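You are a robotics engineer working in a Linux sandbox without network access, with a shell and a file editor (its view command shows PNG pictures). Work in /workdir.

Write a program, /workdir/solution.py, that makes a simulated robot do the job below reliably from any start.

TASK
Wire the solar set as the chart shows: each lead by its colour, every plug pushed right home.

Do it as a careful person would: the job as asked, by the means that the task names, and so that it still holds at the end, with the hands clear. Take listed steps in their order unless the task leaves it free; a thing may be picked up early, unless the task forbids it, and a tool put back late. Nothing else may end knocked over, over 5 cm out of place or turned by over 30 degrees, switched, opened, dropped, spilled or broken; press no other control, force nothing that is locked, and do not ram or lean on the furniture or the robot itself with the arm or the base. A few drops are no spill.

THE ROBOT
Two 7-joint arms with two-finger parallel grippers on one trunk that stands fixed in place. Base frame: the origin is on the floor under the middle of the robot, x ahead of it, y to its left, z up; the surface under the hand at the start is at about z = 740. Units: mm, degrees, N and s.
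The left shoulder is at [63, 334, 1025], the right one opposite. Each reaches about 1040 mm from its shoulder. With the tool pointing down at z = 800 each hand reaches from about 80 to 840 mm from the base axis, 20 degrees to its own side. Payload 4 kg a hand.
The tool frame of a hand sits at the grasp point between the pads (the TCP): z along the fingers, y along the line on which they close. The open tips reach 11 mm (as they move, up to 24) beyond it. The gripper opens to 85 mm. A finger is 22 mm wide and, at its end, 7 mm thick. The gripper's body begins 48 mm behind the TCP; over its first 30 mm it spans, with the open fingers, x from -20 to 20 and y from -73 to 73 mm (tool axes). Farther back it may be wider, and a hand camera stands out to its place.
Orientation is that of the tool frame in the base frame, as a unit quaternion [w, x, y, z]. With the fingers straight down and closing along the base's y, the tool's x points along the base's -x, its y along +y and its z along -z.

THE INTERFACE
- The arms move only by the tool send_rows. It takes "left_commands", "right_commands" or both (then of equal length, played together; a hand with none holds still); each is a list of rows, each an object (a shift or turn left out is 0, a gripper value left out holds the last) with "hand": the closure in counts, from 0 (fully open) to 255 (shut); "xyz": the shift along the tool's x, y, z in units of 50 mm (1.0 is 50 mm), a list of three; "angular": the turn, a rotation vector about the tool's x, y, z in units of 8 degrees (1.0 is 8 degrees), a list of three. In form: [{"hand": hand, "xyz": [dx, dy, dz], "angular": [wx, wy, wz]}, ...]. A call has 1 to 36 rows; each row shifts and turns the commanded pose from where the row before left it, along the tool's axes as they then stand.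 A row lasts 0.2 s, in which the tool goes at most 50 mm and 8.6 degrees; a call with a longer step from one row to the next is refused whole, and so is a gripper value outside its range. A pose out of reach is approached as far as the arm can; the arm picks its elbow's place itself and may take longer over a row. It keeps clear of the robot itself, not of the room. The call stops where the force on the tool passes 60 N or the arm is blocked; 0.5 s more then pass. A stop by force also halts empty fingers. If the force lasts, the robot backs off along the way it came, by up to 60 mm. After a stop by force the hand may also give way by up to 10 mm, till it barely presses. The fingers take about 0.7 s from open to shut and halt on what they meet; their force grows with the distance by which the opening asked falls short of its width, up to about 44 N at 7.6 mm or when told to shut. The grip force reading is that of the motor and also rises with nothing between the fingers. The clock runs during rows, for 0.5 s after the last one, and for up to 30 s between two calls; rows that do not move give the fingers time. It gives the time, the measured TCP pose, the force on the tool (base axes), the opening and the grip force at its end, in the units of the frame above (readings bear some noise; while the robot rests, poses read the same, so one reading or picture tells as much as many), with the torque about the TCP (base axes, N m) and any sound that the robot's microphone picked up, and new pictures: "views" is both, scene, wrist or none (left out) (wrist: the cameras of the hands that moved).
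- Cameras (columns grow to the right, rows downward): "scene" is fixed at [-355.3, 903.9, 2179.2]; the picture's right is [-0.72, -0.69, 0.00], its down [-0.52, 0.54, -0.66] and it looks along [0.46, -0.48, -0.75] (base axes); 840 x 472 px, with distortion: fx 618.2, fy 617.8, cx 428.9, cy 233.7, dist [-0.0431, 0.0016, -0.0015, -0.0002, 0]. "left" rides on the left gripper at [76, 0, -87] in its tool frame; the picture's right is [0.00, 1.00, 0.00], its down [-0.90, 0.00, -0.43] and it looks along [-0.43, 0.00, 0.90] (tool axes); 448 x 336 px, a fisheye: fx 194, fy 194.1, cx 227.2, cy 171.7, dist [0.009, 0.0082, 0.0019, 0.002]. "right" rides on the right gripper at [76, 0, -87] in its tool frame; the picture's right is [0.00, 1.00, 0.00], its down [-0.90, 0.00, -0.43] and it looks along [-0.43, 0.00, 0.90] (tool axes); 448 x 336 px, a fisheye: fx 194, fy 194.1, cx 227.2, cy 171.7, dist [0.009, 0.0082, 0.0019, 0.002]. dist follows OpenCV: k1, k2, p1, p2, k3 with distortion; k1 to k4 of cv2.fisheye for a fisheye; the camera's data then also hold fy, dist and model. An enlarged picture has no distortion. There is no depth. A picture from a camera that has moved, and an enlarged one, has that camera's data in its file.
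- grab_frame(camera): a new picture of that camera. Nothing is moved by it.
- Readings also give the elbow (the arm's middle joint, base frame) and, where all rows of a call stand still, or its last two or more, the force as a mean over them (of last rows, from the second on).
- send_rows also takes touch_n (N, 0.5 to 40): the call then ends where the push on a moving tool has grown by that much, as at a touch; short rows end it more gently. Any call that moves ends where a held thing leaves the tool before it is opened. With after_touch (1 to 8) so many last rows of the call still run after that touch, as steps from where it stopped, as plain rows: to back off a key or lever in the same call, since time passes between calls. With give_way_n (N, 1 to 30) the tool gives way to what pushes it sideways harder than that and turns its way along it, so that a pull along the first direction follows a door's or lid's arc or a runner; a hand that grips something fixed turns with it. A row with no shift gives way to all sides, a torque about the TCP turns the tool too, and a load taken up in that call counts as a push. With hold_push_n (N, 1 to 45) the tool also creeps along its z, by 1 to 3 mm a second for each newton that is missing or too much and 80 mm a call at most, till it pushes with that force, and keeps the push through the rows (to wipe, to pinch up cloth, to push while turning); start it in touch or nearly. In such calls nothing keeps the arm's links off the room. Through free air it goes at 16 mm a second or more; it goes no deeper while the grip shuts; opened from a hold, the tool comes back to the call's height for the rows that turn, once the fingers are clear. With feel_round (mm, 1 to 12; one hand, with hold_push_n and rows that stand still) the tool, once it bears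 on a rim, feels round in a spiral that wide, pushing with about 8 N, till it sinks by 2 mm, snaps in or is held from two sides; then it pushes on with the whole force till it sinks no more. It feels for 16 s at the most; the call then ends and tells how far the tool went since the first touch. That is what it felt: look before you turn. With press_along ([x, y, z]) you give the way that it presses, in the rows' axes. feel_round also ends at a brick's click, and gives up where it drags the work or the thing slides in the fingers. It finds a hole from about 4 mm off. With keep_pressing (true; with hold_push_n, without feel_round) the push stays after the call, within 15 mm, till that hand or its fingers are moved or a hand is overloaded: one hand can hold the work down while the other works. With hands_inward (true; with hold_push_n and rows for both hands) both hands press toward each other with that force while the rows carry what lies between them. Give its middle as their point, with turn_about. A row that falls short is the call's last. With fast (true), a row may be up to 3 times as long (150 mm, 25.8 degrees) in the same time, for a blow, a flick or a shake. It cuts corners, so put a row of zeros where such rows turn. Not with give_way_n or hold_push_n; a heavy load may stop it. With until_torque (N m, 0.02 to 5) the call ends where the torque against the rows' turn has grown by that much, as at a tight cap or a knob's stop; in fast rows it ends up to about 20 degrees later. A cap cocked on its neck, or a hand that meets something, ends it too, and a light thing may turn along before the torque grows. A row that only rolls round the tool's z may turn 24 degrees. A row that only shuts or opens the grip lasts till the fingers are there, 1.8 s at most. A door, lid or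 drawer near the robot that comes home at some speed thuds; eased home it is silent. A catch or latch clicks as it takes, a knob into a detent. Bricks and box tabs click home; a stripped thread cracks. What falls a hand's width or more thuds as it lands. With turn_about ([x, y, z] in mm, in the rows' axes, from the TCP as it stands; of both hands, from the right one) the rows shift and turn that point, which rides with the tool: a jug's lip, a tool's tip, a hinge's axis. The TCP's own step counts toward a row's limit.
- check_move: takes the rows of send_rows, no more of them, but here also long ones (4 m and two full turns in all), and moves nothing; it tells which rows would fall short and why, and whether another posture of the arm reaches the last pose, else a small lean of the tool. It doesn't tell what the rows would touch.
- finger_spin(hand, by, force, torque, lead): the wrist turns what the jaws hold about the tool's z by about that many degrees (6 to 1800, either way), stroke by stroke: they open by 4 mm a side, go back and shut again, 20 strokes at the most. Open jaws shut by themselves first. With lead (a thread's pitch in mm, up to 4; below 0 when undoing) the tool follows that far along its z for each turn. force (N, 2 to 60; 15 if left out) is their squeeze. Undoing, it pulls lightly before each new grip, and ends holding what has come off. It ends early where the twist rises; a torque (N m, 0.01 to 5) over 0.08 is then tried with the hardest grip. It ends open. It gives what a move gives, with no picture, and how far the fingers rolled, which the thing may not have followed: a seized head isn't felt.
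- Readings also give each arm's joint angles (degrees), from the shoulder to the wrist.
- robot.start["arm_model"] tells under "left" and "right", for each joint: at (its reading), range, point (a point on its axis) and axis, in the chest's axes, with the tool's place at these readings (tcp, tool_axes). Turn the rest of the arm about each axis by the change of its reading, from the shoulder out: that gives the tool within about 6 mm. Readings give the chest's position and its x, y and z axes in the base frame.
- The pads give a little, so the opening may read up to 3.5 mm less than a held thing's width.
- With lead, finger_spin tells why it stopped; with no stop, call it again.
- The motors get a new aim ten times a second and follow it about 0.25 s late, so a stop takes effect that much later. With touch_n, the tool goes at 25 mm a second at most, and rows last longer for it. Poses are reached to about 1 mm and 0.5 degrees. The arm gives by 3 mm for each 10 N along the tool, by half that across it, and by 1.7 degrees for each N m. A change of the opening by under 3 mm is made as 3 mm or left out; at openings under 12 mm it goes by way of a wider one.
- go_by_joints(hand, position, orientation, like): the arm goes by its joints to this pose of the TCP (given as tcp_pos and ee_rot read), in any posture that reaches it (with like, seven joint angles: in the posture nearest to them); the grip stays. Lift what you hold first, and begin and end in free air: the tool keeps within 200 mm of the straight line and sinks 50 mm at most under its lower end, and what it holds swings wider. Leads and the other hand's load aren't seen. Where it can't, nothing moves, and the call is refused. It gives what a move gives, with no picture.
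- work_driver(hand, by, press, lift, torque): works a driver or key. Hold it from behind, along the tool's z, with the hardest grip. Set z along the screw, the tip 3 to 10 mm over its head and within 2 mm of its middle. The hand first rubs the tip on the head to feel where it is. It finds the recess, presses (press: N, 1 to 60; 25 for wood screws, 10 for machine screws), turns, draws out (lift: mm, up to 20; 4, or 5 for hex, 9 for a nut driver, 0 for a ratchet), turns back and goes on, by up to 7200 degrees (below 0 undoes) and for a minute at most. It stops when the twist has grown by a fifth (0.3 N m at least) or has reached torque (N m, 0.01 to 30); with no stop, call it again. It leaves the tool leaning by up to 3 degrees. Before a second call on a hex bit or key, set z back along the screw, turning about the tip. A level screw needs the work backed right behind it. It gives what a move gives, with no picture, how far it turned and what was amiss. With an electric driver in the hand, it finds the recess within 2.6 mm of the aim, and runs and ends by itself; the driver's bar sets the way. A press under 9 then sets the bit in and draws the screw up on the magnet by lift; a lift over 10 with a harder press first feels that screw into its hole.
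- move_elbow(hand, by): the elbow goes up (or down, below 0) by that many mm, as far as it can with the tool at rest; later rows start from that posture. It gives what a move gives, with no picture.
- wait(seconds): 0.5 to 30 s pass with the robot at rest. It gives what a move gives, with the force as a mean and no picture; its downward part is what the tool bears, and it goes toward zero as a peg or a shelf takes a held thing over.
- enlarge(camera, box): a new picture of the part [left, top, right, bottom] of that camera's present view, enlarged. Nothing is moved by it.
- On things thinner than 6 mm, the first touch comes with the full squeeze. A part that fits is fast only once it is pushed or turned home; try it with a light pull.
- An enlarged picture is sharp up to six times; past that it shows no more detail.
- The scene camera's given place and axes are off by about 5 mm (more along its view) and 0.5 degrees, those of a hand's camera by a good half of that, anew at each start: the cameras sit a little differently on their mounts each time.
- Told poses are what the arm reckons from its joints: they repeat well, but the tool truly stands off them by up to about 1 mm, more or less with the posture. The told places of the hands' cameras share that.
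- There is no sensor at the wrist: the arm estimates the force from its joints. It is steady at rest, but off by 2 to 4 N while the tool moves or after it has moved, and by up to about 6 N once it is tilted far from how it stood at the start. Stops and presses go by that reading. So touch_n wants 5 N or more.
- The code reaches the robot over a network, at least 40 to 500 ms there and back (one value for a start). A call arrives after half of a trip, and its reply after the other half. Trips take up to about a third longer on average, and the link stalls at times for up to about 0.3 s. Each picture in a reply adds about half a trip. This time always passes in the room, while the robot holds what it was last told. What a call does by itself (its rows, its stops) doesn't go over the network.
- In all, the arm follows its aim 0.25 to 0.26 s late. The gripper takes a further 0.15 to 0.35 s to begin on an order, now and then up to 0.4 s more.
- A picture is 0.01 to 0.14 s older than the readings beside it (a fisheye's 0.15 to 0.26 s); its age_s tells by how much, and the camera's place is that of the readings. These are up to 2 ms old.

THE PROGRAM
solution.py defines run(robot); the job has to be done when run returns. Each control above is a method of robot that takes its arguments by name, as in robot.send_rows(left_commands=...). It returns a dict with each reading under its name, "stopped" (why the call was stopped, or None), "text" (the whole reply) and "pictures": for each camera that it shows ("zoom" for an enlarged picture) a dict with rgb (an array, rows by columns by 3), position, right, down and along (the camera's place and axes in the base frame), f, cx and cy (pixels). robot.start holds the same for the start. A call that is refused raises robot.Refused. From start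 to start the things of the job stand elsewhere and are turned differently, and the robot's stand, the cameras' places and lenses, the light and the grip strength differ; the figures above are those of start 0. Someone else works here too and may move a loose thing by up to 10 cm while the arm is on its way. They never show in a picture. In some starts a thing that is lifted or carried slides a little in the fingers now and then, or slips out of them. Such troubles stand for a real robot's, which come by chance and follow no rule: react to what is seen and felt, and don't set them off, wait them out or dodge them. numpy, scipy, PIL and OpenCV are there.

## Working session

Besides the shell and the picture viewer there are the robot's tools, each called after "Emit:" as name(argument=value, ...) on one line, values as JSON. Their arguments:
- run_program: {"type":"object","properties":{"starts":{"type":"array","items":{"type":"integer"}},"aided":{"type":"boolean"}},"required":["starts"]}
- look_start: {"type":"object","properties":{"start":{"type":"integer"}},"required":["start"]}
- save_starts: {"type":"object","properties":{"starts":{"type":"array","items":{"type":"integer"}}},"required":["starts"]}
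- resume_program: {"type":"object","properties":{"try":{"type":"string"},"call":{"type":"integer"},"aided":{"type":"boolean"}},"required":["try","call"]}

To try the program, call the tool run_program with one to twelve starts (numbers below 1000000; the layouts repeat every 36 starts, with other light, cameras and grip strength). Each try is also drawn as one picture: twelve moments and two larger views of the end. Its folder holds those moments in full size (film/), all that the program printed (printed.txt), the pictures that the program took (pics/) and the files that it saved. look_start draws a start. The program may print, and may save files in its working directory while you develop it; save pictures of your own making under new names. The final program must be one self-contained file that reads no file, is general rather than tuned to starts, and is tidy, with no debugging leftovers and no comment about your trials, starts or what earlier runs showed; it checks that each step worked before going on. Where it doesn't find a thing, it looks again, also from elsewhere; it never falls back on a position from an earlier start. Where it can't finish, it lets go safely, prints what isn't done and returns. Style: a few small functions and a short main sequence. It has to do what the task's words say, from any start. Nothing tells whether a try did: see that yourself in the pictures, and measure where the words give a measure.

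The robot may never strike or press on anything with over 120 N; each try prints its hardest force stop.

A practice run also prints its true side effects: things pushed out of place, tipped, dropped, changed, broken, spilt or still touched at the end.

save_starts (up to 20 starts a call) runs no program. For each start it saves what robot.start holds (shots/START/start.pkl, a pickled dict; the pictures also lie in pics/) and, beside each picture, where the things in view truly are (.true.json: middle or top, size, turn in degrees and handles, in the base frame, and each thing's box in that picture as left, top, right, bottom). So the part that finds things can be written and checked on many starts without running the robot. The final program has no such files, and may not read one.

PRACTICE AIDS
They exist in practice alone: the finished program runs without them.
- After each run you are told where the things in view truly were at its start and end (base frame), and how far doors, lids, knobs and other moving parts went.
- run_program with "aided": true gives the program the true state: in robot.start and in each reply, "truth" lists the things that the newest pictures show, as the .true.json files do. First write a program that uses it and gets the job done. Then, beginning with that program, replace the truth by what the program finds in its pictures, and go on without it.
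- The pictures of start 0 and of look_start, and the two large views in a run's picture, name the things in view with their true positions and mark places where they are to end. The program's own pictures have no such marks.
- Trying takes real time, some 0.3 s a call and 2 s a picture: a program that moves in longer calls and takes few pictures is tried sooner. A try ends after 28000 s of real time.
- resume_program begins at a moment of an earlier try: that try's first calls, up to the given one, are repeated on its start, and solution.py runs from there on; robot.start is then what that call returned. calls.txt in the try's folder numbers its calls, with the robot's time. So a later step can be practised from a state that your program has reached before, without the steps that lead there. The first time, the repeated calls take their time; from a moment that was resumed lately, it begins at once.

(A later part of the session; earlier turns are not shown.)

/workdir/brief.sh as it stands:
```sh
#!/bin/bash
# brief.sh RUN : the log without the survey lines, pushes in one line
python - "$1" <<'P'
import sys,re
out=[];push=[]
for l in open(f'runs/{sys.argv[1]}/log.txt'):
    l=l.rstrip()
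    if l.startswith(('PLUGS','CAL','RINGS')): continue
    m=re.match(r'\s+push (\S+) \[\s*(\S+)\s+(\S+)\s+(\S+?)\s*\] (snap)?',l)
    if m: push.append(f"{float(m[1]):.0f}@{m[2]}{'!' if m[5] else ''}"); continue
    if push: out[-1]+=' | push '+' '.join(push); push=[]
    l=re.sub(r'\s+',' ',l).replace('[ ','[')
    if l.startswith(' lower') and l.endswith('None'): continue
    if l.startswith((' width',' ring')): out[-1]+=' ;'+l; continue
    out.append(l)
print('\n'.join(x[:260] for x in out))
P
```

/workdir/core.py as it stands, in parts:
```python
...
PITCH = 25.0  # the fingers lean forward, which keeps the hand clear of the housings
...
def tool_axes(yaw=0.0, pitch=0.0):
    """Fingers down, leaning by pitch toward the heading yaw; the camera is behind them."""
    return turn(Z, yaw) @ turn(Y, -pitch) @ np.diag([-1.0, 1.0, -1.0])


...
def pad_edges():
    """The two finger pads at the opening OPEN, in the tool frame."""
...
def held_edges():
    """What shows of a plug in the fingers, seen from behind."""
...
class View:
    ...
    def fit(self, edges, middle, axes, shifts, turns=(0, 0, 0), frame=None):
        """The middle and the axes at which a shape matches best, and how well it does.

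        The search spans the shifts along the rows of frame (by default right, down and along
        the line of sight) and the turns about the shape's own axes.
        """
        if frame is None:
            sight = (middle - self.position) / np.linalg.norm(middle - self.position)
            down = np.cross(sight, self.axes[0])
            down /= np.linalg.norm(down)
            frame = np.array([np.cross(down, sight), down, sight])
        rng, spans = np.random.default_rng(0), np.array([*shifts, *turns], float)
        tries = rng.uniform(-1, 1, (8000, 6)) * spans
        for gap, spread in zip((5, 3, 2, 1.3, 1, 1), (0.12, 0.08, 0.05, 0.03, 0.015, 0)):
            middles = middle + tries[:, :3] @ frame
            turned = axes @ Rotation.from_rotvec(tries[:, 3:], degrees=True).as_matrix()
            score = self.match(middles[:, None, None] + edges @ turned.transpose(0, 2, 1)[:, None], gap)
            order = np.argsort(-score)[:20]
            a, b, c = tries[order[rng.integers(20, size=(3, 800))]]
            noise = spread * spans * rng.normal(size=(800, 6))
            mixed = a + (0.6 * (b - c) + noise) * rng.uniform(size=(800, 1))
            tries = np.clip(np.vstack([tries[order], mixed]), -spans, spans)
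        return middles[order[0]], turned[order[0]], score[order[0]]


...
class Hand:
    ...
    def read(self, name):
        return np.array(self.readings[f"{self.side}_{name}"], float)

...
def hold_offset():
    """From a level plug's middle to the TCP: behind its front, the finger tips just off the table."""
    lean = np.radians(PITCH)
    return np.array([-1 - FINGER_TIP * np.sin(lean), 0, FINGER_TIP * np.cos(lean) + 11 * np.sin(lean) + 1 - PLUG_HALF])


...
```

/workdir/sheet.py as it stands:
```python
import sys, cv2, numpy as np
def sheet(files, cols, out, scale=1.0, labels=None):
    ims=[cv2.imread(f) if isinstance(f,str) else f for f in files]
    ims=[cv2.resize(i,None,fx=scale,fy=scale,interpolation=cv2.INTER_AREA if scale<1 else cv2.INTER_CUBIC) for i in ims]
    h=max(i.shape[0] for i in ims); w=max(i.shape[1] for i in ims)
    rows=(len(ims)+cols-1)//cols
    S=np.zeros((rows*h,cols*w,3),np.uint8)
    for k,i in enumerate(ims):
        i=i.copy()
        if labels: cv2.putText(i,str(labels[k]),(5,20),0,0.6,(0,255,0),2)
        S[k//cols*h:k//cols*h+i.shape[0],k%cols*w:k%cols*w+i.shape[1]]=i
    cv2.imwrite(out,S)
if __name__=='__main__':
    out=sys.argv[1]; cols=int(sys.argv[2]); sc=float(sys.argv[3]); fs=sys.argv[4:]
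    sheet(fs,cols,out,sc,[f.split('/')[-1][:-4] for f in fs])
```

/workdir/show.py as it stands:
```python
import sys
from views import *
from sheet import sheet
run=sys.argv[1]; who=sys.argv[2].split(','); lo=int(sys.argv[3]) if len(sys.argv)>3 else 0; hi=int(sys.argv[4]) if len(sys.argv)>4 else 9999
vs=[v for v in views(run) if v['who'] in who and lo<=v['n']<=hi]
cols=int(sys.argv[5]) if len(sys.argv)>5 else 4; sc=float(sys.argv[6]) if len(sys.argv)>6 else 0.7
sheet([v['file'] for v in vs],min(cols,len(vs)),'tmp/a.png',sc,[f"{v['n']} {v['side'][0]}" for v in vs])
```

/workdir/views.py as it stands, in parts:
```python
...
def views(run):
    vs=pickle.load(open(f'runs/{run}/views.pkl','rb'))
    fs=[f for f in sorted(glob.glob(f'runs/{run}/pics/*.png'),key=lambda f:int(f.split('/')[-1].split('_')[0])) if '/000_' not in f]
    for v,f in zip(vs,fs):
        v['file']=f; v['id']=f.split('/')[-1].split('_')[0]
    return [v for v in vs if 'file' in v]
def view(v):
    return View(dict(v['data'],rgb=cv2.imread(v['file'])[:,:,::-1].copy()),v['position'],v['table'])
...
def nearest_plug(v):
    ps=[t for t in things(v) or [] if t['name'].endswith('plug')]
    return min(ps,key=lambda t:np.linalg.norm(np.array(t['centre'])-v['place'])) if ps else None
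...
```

View /workdir/tmp/a.png

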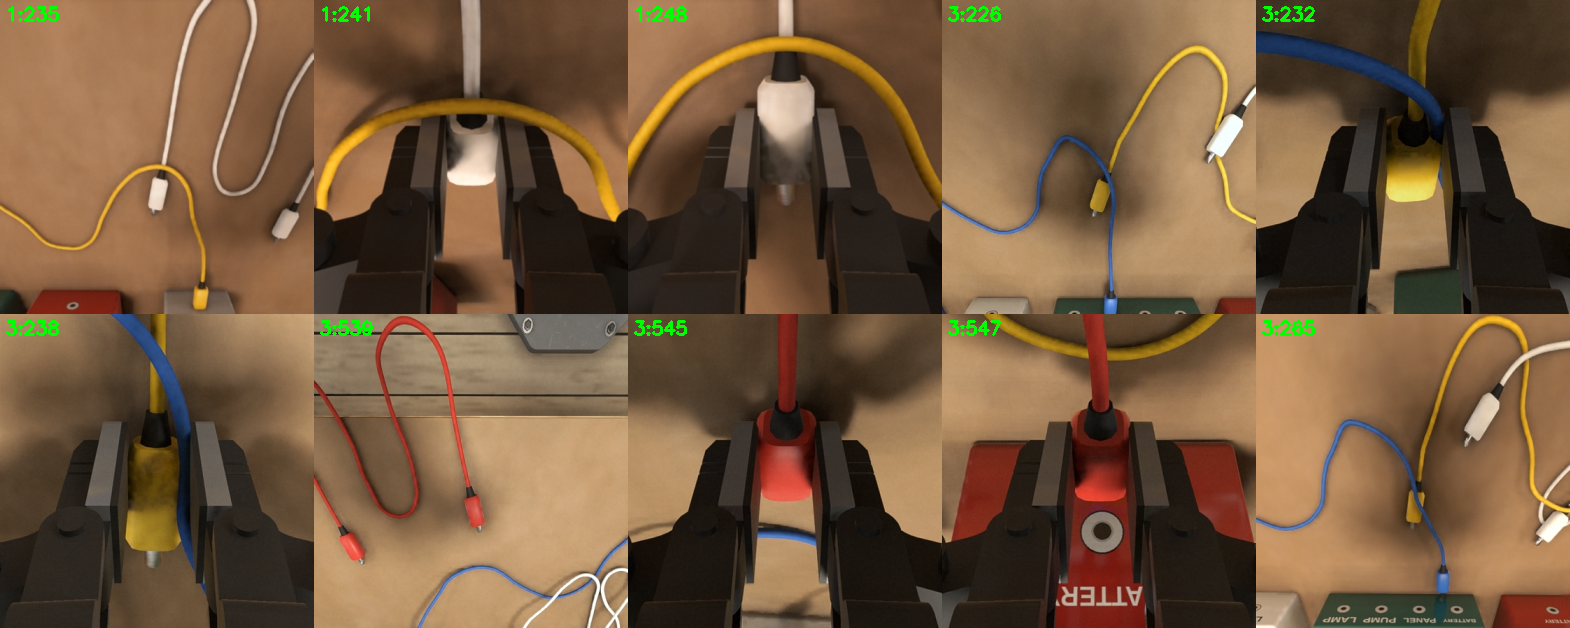

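View /workdir/runs/018_start1/film.png

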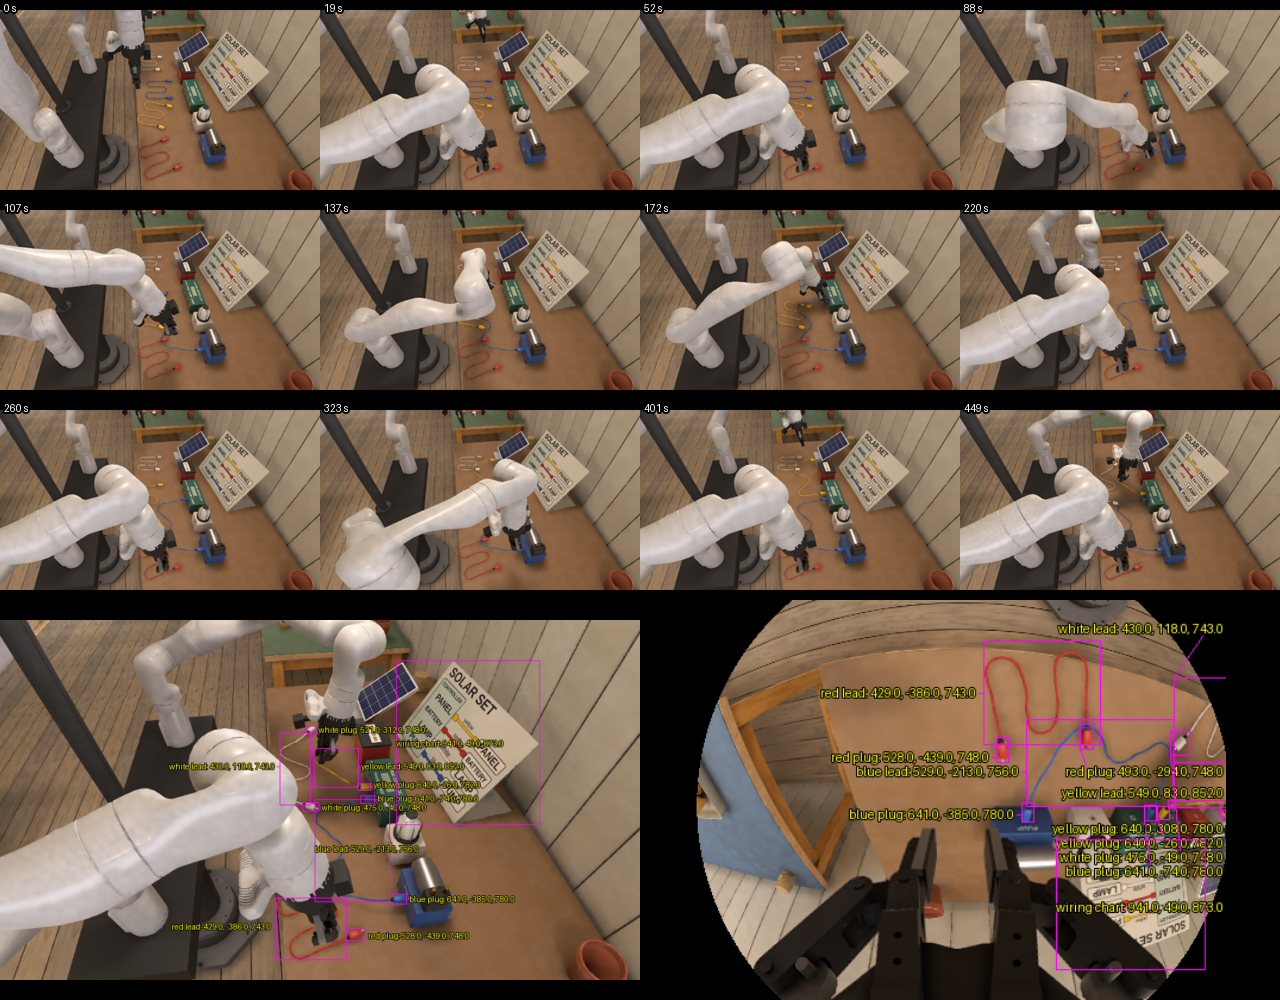

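```bash
cd /workdir && python show.py 018_start3 look_closely 120 700 5 0.66; ./brief.sh 018_start0 | grep -E "JOB|close|pull|TROUBLE|set down" | cut -c1-150;  ./brief.sh 018_start2 | grep -E "JOB|close|pull|TROUBLE|set down" | cut -c1-150
```

```text
JOB right blue [520.5 61.8 748. ] PUMP PUMP 65.3 call 41
 close [520. 64.7 748. ] 33 0.63 crowd 0.0 level 0.0 | true [520. 65. 748.] yaw 33 tilt 90 ; width 15.7
JOB left blue [452.5 -21. 748. ] PUMP CONTROLLER 138.4 call 83
 close [454.2 -18.9 748. ] -48 0.64 crowd 0.14 level 0.0 | true [453. -18. 748.] yaw -47 tilt 90
 pull [422.7 65.4 746. ] -87 0 200 0.031 ; width 2.8
 set down [514.5 95.4 748. ] 0
JOB right blue [462.5 8.8 748. ] PUMP CONTROLLER 195.9 call 118
 close [461.7 10.1 748. ] -89 0.61 crowd 0.0 level 0.0 | true [460. 10. 748.] yaw 269 tilt 90 ; width 15.7
JOB left yellow [368.5 62.3 748. ] PANEL PANEL 263.5 call 159
 close [369.7 62.2 748. ] 62 0.66 crowd 0.0 level 0.0 | true [368. 63. 748.] yaw 63 tilt 90 ; width 15.7
JOB left yellow [464.5 88.7 748. ] PANEL CONTROLLER 347.9 call 200
 close [463.8 88.9 748. ] -63 0.66 crowd 0.021 level 0.0 | true [462. 89. 748.] yaw -64 tilt 90 ; width 15.7
JOB left white [584.5 408. 748. ] LAMP LAMP 413.5 call 241
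 close [585.1 406. 748. ] 15 0.75 crowd 0.0 level 0.0 | true [584. 407. 748.] yaw 16 tilt 90 ; width 15.7
JOB left white [522.5 328. 748. ] LAMP CONTROLLER 497.6 call 282
 close [520.9 330.1 748. ] 39 0.71 crowd 0.072 level 0.0 | true [521. 329. 748.] yaw 40 tilt 90
 pull [486.8 302.3 746. ] 39 0 200 0.015 ; width 2.5
 set down [424.5 46.8 748. ] 0
JOB left white [426.5 47.9 748. ] LAMP CONTROLLER 556.6 call 314
 close [427.4 47.8 748. ] -1 0.78 crowd 0.003 level 0.0 | true [426. 49. 748.] yaw 0 tilt 90 ; width 15.7
JOB right red [512.5 -207.6 748. ] BATTERY BATTERY 619.5 call 355
 close [512.4 -207.3 748. ] 21 0.59 crowd 0.004 level False | true [512. -207. 748.] yaw 20 tilt 90
 pull [505.8 -209.8 748. ] 21 0 170 0.002 ; width 15.7
 set down [444.5 100. 748. ] 0
JOB left red [446.5 98.8 748. ] BATTERY BATTERY 681.6 call 386
 close [446.3 100.1 748. ] 33 0.63 crowd 0.0 level 0.0 | true [445. 101. 748.] yaw 33 tilt 90 ; width 15.7
JOB left red [474.5 -97.2 748. ] BATTERY CONTROLLER 748.5 call 425
 close [476.2 -97.1 748. ] -56 0.56 crowd 0.099 level 0.0 | true [475. -97. 748.] yaw -56 tilt 90
 pull [432.2 -37.7 746. ] -50 0 200 0.025 ; width 3.1
 set down [424.5 130. 748. ] 0
JOB left red [422.5 129. 748. ] BATTERY CONTROLLER 804.5 call 457
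 close [424.1 126.6 748. ] 3 0.63 crowd 0.223 level 0.0 | true [423. 127. 748.] yaw 3 tilt 89
 pull [385.1 124.5 746. ] 3 0 200 0.013 ; width 2.5
 set down [444.5 80. 748. ] 0
JOB left red [446.5 80.4 748. ] BATTERY CONTROLLER 859.6 call 489
 close [447. 80.6 748. ] -11 0.68 crowd 0.0 level 0.0 | true [446. 81. 748.] yaw -11 tilt 90 ; width 15.7
JOB right blue [466. 80.9 748. ] PUMP PUMP 58.8 call 41
 close [463.4 80. 748. ] -22 0.66 crowd 0.0 level 0.0 | true [465. 80. 748.] yaw -22 tilt 90 ; width 15.5
JOB left blue [504. 147.7 748. ] PUMP CONTROLLER 132.3 call 80
 close [502.5 147.7 748. ] 61 0.58 crowd 0.0 level 0.0 | true [502. 147. 748.] yaw 61 tilt 90 ; width 15.5
JOB left yellow [464. -39.7 748. ] PANEL PANEL 201.1 call 121
 close [465.5 -41.6 748. ] 35 0.59 crowd 0.247 level 0.0 | true [465. -41. 748.] yaw 37 tilt 90
 pull [433.6 -64.1 746. ] 35 0 200 0.013 ; width 2.2
 set down [474. 100. 748.] 0
JOB left yellow [452. 107.1 748. ] PANEL PANEL 262.8 call 153
 close [449.5 107.8 748. ] 54 0.62 crowd 0.0 level 0.0 | true [450. 107. 748.] yaw 54 tilt 90 ; width 15.5
JOB right yellow [520. -126.4 748. ] PANEL CONTROLLER 336.5 call 193
 close [522.6 -123.7 748. ] -55 0.6 crowd 0.113 level 0.0 | true [524. -124. 748.] yaw -56 tilt 90
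 pull [501.1 -91.2 746. ] -58 0 200 0.013 ; width 3.0
 set down [424. 102.9 748. ] 0
JOB left yellow [426. 98.7 748. ] PANEL CONTROLLER 394.5 call 225
 close [425.7 101.3 748. ] -12 0.67 crowd 0.0 level 0.0 | true [425. 101. 748.] yaw -12 tilt 90 ; width 15.5
JOB left white [498. 377.3 748. ] LAMP LAMP 461.1 call 266
 close [496.6 378. 748. ] -35 0.69 crowd 0.009 level 0.0 | true [496. 376. 748.] yaw -35 tilt 90 ; width 15.5
JOB left white [502. 313. 748.] LAMP CONTROLLER 543.8 call 306
 close [502.5 311.8 748. ] 57 0.64 crowd 0.035 level 0.0 | true [502. 312. 748.] yaw 60 tilt 90 ; width 15.5
 TROUBLE the left hand did not get there (stopped in row 23 (left hand): the force on the tool changed by as much as was asked; the commanded pose now
 set down [414. -23.6 748. ] 0
JOB right white [412. -21.1 748. ] LAMP CONTROLLER 611.3 call 340
 close [411.2 -20. 748. ] 2 0.77 crowd 0.0 level 0.0 | true [411. -20. 752.] yaw 3 tilt 90 ; width 15.5
JOB right red [552. -259.9 748. ] BATTERY BATTERY 676.7 call 380
 close [555.5 -260.6 748. ] 25 0.6 crowd 0.06 level 0.26 | true [556. -261. 748.] yaw 27 tilt 90
 pull [488.3 -291.5 746. ] 22 0 200 0.025 ; width 3.3
 set down [404. 100. 748.] 0
JOB left red [406. 91.5 748. ] BATTERY BATTERY 747.2 call 412
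 close [405.9 93. 748. ] 3 0.58 crowd 0.0 level 0.0 | true [405. 93. 748.] yaw 3 tilt 87 ; width 15.5
JOB right red [476. -211.1 748. ] BATTERY CONTROLLER 812.9 call 451
 close [478.7 -210.9 748. ] -60 0.55 crowd 0.231 level 0.0 | true [479. -211. 748.] yaw -60 tilt 90
 pull [457.4 -172.4 746. ] -60 0 200 0.015 ; width 3.0
 set down [404. 100. 748.] 0
JOB left red [406. 91.4 748. ] BATTERY CONTROLLER 873.3 call 483
 close [406.5 92.1 748. ] -8 0.55 crowd 0.053 level 0.0 | true [406. 91. 750.] yaw -9 tilt 90 ; width 15.5
```

View /workdir/tmp/a.png

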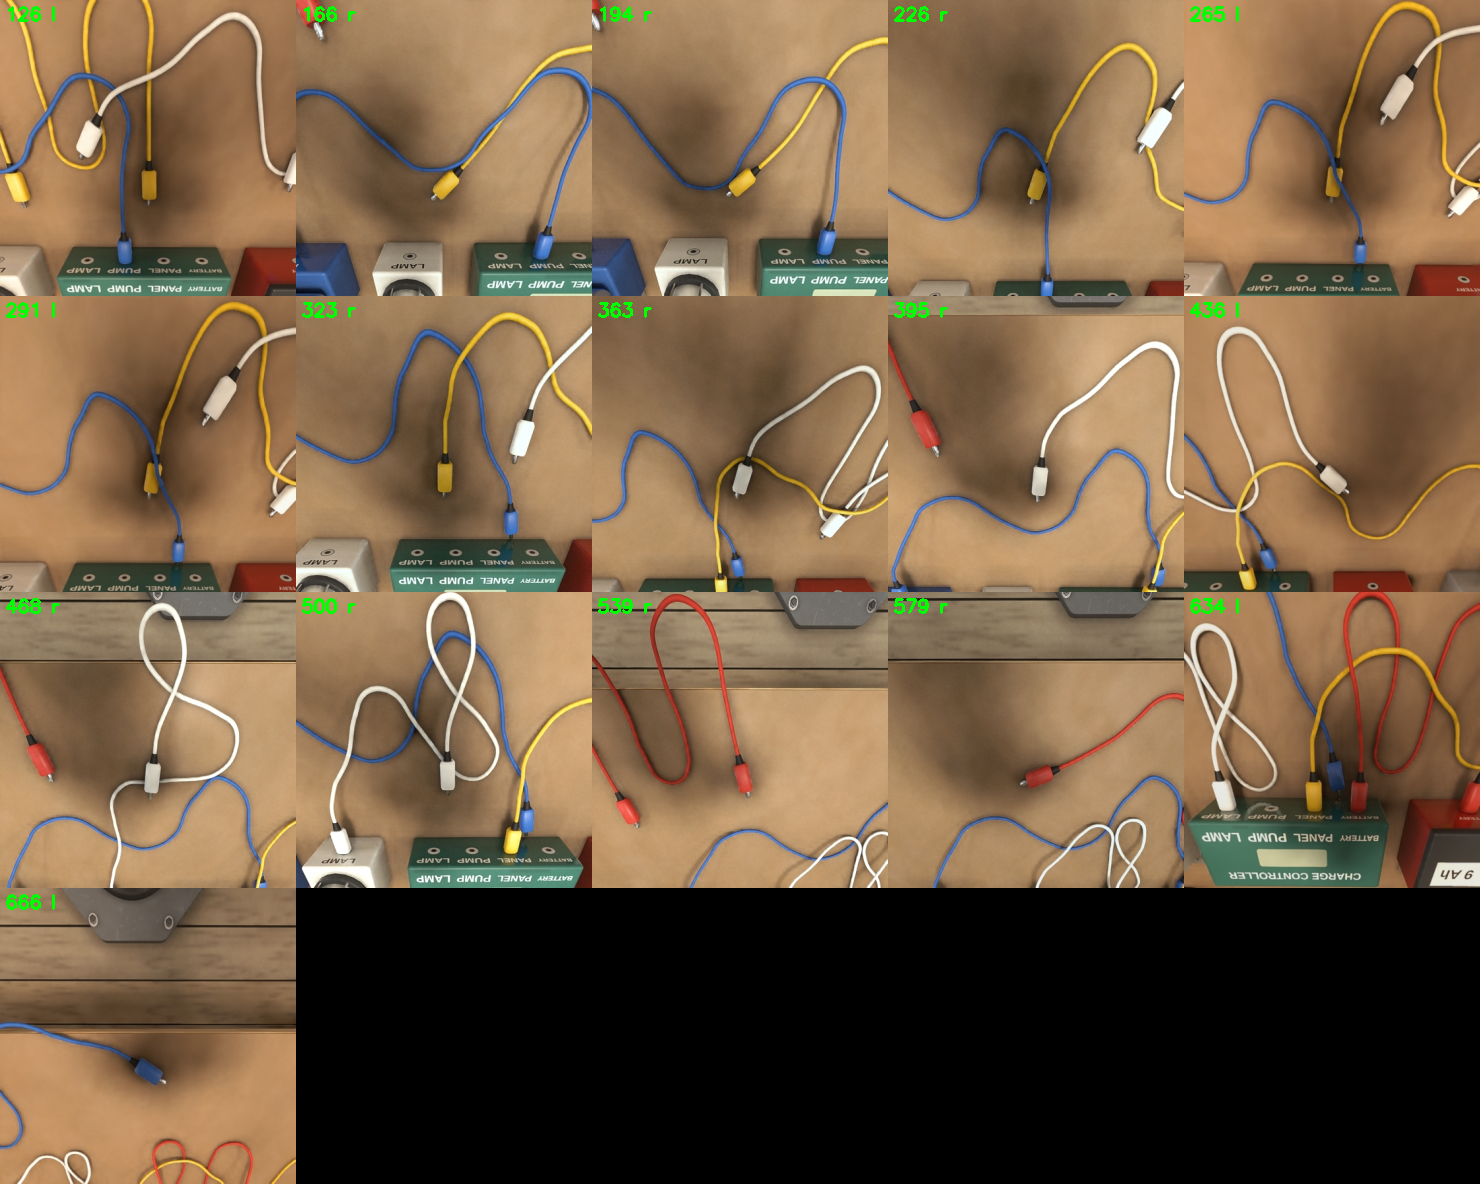

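```bash
cd /workdir && python - <<'E'
import cv2
from sheet import sheet
a=cv2.imread('runs/018_start1/film/11_449s.png'); print(a.shape)
h,w=a.shape[:2]
sheet([a[0:int(h*.6),int(w*.33):int(w*.67)]],1,'tmp/a.png',2.2)
E
cat > tmp/t13.py <<'E'
import sys,time,glob; sys.path.insert(0,'/workdir')
from views import *
runs=[r.split('/')[1] for p in sys.argv[1:] for r in sorted(glob.glob(f'runs/{p}*'))]
E=[]
for run in runs:
    for v in views(run):
        if v['who'] not in('held_plug','aim'): continue
        V=view(v); t=nearest_plug(v)
        if t is None or np.linalg.norm(t['centre']-v['place'])>40: continue
        usual=v['axes']@tool_axes(0,PITCH).T; ex=v['place']-usual@hold_offset()
        m,r,s=V.fit(held_edges(),ex,usual,(2,12,16),(8,45,5))
        e=[*usual.T@(m-t['centre']),np.degrees(np.arcsin(r[2,0]))-t['tilt']+90,s]
        E.append(e)
        if abs(e[2])>2.6 or abs(e[3])>4 or s<0.5: print(run,v['n'],np.array(e[:4]),round(s,2),t['name'],t['tilt'],t['centre'][2])
E=np.array(E); print(len(E),np.median(E,0),1.5*np.median(abs(E-np.median(E,0)),0))
E
python tmp/t13.py 017 018
```

```text
(400, 640, 3)
017_start0 155 [-0.4  1.3  0.6  2.4] 0.48 blue plug 63 784.0
017_start0 189 [ 4.6  1.9 -3.2 -4.9] 0.46 blue plug 58 784.0
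017_start0 222 [-1.9  1.2 -0.7 -8.5] 0.44 blue plug 58 783.0
018_start0 211 [ 5.3  0.2 -2.9  1.2] 0.64 yellow plug 90 777.0
018_start1 241 [  5.6   1.7 -15.9 -40. ] 0.43 white plug 90 748.0
018_start1 248 [ 3.   0.6 -3.2 -2.7] 0.48 white plug 90 748.0
018_start2 315 [13.2  0.8 -8.3 44.4] 0.43 white plug 90 748.0
018_start3 92 [ 5.  -0.1 -3.1  1. ] 0.48 blue plug 90 748.0
018_start3 232 [ -3.8   2.   -9.8 -38.3] 0.53 yellow plug 90 749.0
018_start3 403 [ 4.2  0.1 -2.8  0.6] 0.57 white plug 90 777.0
018_start3 545 [-6.   0.9  9.1 18.4] 0.42 red plug 90 748.0
68 [ 0.9  0.1 -0.6  0.1  0.6] [1.8 0.6 1.  0.6 0. ]
```

View /workdir/tmp/a.png

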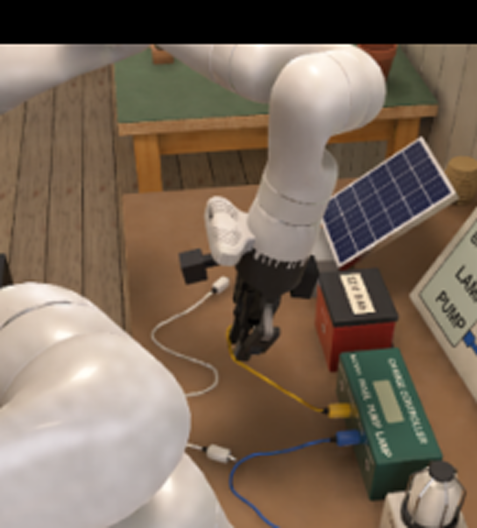

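```bash
cd /workdir && python - <<'E'
s=open('core.py').read()
s=s.replace('''        tries = rng.uniform(-1, 1, (8000, 6)) * spans
''','''        tries = rng.uniform(-1, 1, (12000, 6)) * rng.uniform(0.1, 1, (12000, 1)) * spans
''')
s=s.replace('''            order = np.argsort(-score)[:20]
''','''            order = np.argsort(0.04 * np.sum((tries / (spans + 1e-9)) ** 2, axis=1) - score)[:20]
''')
open('core.py','w').write(s)
E
python tmp/t13.py 017 018; python tmp/t10.py 2>&1 | head -10; sed -i 's/0.04 \* np.sum((tries/0.0 * np.sum((tries/' core.py; python tmp/t13.py 017 018
```

```text
017_start0 155 [ 2.9  1.9 -1.2  2.3] 0.45 blue plug 63 784.0
017_start0 189 [ 4.5  0.7 -1.6 12. ] 0.43 blue plug 58 784.0
017_start0 222 [ 3.3  0.4 -1.6  6.3] 0.45 blue plug 58 783.0
018_start1 241 [ 0.4  0.6 -0.4  0.6] 0.49 white plug 90 748.0
018_start1 248 [ 3.2  0.6 -3.9 -5.5] 0.49 white plug 90 748.0
018_start2 315 [0.1 0.2 0.1 0.8] 0.46 white plug 90 748.0
018_start3 232 [ -9.    0.9  -0.4 -16.1] 0.46 yellow plug 90 749.0
68 [ 0.8  0.1 -0.6  0.1  0.6] [1.  0.5 0.6 0.4 0. ]
015_start4 [ 75.9  -0.7 -81. ] 0.54
015_start4 [ 77.1  -1.5 -89.9] 0.58
Traceback (most recent call last):
  File "/workdir/tmp/t10.py", line 20, in <module>
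    p=min(plugs_in(V,t['name'].split()[0],c[0]+a,c[1]+a),key=lambda p:np.linalg.norm(p.middle-c))
          ~~~~~~~~^^^^^^^^^^^^^^^^^^^^^^^^^^^^^^^^^^^^^^
TypeError: plugs_in() missing 1 required positional argument: 'sockets'
017_start0 155 [-0.9  1.6 -0.8 -3.4] 0.47 blue plug 63 784.0
017_start0 189 [ 2.1  1.9 -1.8 -4.6] 0.45 blue plug 58 784.0
017_start0 222 [ 3.6  0.4 -1.7  6.1] 0.44 blue plug 58 783.0
018_start1 241 [-2.   0.5  0.8 -0.3] 0.48 white plug 90 748.0
018_start1 248 [ 0.4  0.7 -1.2 -2.6] 0.5 white plug 90 748.0
018_start2 315 [ 2.   0.6 -0.7  1. ] 0.44 white plug 90 748.0
018_start3 545 [-6.   0.9  9.3 18.6] 0.41 red plug 90 748.0
68 [ 0.6  0.2 -0.6  0.   0.6] [1.4 0.6 0.7 0.4 0. ]
```

```bash
cd /workdir && cat > tmp/t14.py <<'E'
import sys,time; sys.path.insert(0,'/workdir')
from views import *
RUNS=['015_start4','016_start5','016_start8','016_start13','016_start14']
HE=[];MS=[]
for run in RUNS:
    vs=views(run); M={}
    for v in vs:
        if v['who']=='calibrate':
            V=view(v); m,_,s=V.fit(pad_edges(),v['place'],v['axes'],(12,12,12)); M[v['side']]=v['mount']-v['axes'].T@(m-v['place']); MS.append([*M[v['side']],s*10]); continue
        V=view(dict(v,position=v['place']+v['axes']@M[v['side']]))
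        if v['who']=='before_socket':
            usual=v['axes']@tool_axes(0,PITCH).T; ex=v['place']-usual@hold_offset(); t0=time.time()
            m,r,s=V.fit(held_edges(),ex,usual,(2,12,16),(8,45,5)); t=nearest_plug(v)
            HE.append([*(m-t['centre']),np.degrees(np.arcsin(r[2,0]))-t['tilt']+90,s*10])
HE=np.array(HE); print(np.array(MS).T[2:]); print(HE.T[2]); print(np.median(HE,0),HE.std(0))
E
for w in '0.04' 'np.array([.04,.04,.04,.01,.01,.01])' '0.02'; do python - "$w" <<'E'
import sys,re
s=open('core.py').read()
s=re.sub(r'order = np.argsort\(.*- score\)\[:20\]',f'order = np.argsort(np.sum({sys.argv[1]} * (tries / (spans + 1e-9)) ** 2, axis=1) - score)[:20]',s)
open('core.py','w').write(s)
E
echo "== $w"; python tmp/t14.py;  python tmp/t13.py 017 018; done
```

```text
== 0.04
[[-81.  -89.9 -89.1 -84.5 -82.7 -78.3 -85.1 -86.7 -86.3 -86.1]
 [  5.4   5.8   6.1   5.3   5.2   5.2   5.4   5.4   5.9   5.9]]
[ 0.4  1.2 -0.8  0.7  0.1 -0.3 -1.   0.6  1.1  1.4 -0.1 -0.2  0.8 -1.  -0.7  0.3  1.3  0.1 -0.4 -0.2 -0.8 -0.3 -0.5  0.7  1.   0.  -0.1 -0.1 -1.4 -1.1 -0.5 -0.5 -0.9  0.5 -0.9 -2.7 -2.2 -2.2]
[ 0.1 -0.1 -0.2  0.1  6.1] [1.3 0.7 1.  0.8 0.3]
017_start0 155 [ 2.9  1.9 -1.2  2.3] 0.45 blue plug 63 784.0
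017_start0 189 [ 4.5  0.7 -1.6 12. ] 0.43 blue plug 58 784.0
017_start0 222 [ 3.3  0.4 -1.6  6.3] 0.45 blue plug 58 783.0
018_start1 241 [ 0.4  0.6 -0.4  0.6] 0.49 white plug 90 748.0
018_start1 248 [ 3.2  0.6 -3.9 -5.5] 0.49 white plug 90 748.0
018_start2 315 [0.1 0.2 0.1 0.8] 0.46 white plug 90 748.0
018_start3 232 [ -9.    0.9  -0.4 -16.1] 0.46 yellow plug 90 749.0
68 [ 0.8  0.1 -0.6  0.1  0.6] [1.  0.5 0.6 0.4 0. ]
== np.array([.04,.04,.04,.01,.01,.01])
[[-81.  -89.9 -89.1 -84.5 -82.7 -78.3 -85.1 -86.7 -86.3 -86.1]
 [  5.4   5.8   6.1   5.3   5.2   5.2   5.4   5.4   5.9   5.9]]
[ 0.4  0.9 -0.8  0.7 -0.3 -0.4 -1.3  0.6  0.9  1.2 -0.2 -0.4  0.9 -0.9 -0.7 -0.   1.5  0.1 -0.2 -0.3 -0.8 -0.4 -0.8  0.9  1.4 -0.2 -0.2  0.6 -1.7 -1.1 -0.5 -0.9 -1.   0.1 -1.  -2.8 -2.5 -2.1]
[ 0.3 -0.1 -0.3  0.1  6.1] [1.3 0.7 1.  0.8 0.3]
017_start0 155 [-1.2  1.4 -0.7 -3.5] 0.47 blue plug 63 784.0
017_start0 189 [ 1.6  1.5 -3.3 -7.5] 0.46 blue plug 58 784.0
017_start0 222 [ 5.3  0.5 -2.7  6.5] 0.44 blue plug 58 783.0
018_start1 241 [ 0.7  0.5 -0.6  0.8] 0.49 white plug 90 748.0
018_start1 248 [ 2.   0.6 -2.7 -4.2] 0.49 white plug 90 748.0
018_start2 315 [ 0.7  0.7 -0.1  0.5] 0.45 white plug 90 748.0
68 [ 0.7  0.1 -0.6 -0.   0.6] [0.9 0.6 0.7 0.5 0. ]
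== 0.02
[[-81.  -89.9 -89.  -84.5 -82.7 -78.3 -85.1 -86.6 -86.2 -86.1]
 [  5.4   5.8   6.1   5.3   5.2   5.2   5.4   5.4   5.9   5.9]]
[ 0.2  0.4 -1.1  0.9  0.2 -0.9 -1.1  0.5  1.   1.  -0.1 -0.2  0.5 -1.  -0.6  0.3  1.2 -0.  -0.3 -0.4 -1.  -0.4 -0.9  0.7  0.8 -0.  -0.4  0.6 -1.5 -1.4 -0.5 -0.9 -0.9  0.3 -1.2 -2.8 -2.2 -2. ]
[ 0.5 -0.1 -0.3  0.2  6.1] [1.3 0.7 0.9 0.8 0.3]
017_start0 155 [-0.   1.4  0.4  2.3] 0.48 blue plug 63 784.0
017_start0 189 [ 1.7  1.2 -2.6 -4.4] 0.45 blue plug 58 784.0
017_start0 222 [ 3.2  0.5 -1.6  6.1] 0.44 blue plug 58 783.0
018_start1 241 [ 0.6  0.6 -0.5  0.6] 0.49 white plug 90 748.0
018_start1 248 [ 2.2  0.6 -2.8 -4.4] 0.49 white plug 90 748.0
018_start2 315 [ 1.3  0.8 -0.4  0.9] 0.45 white plug 90 748.0
68 [ 0.8  0.2 -0.5 -0.   0.6] [0.9 0.6 0.7 0.5 0. ]
```

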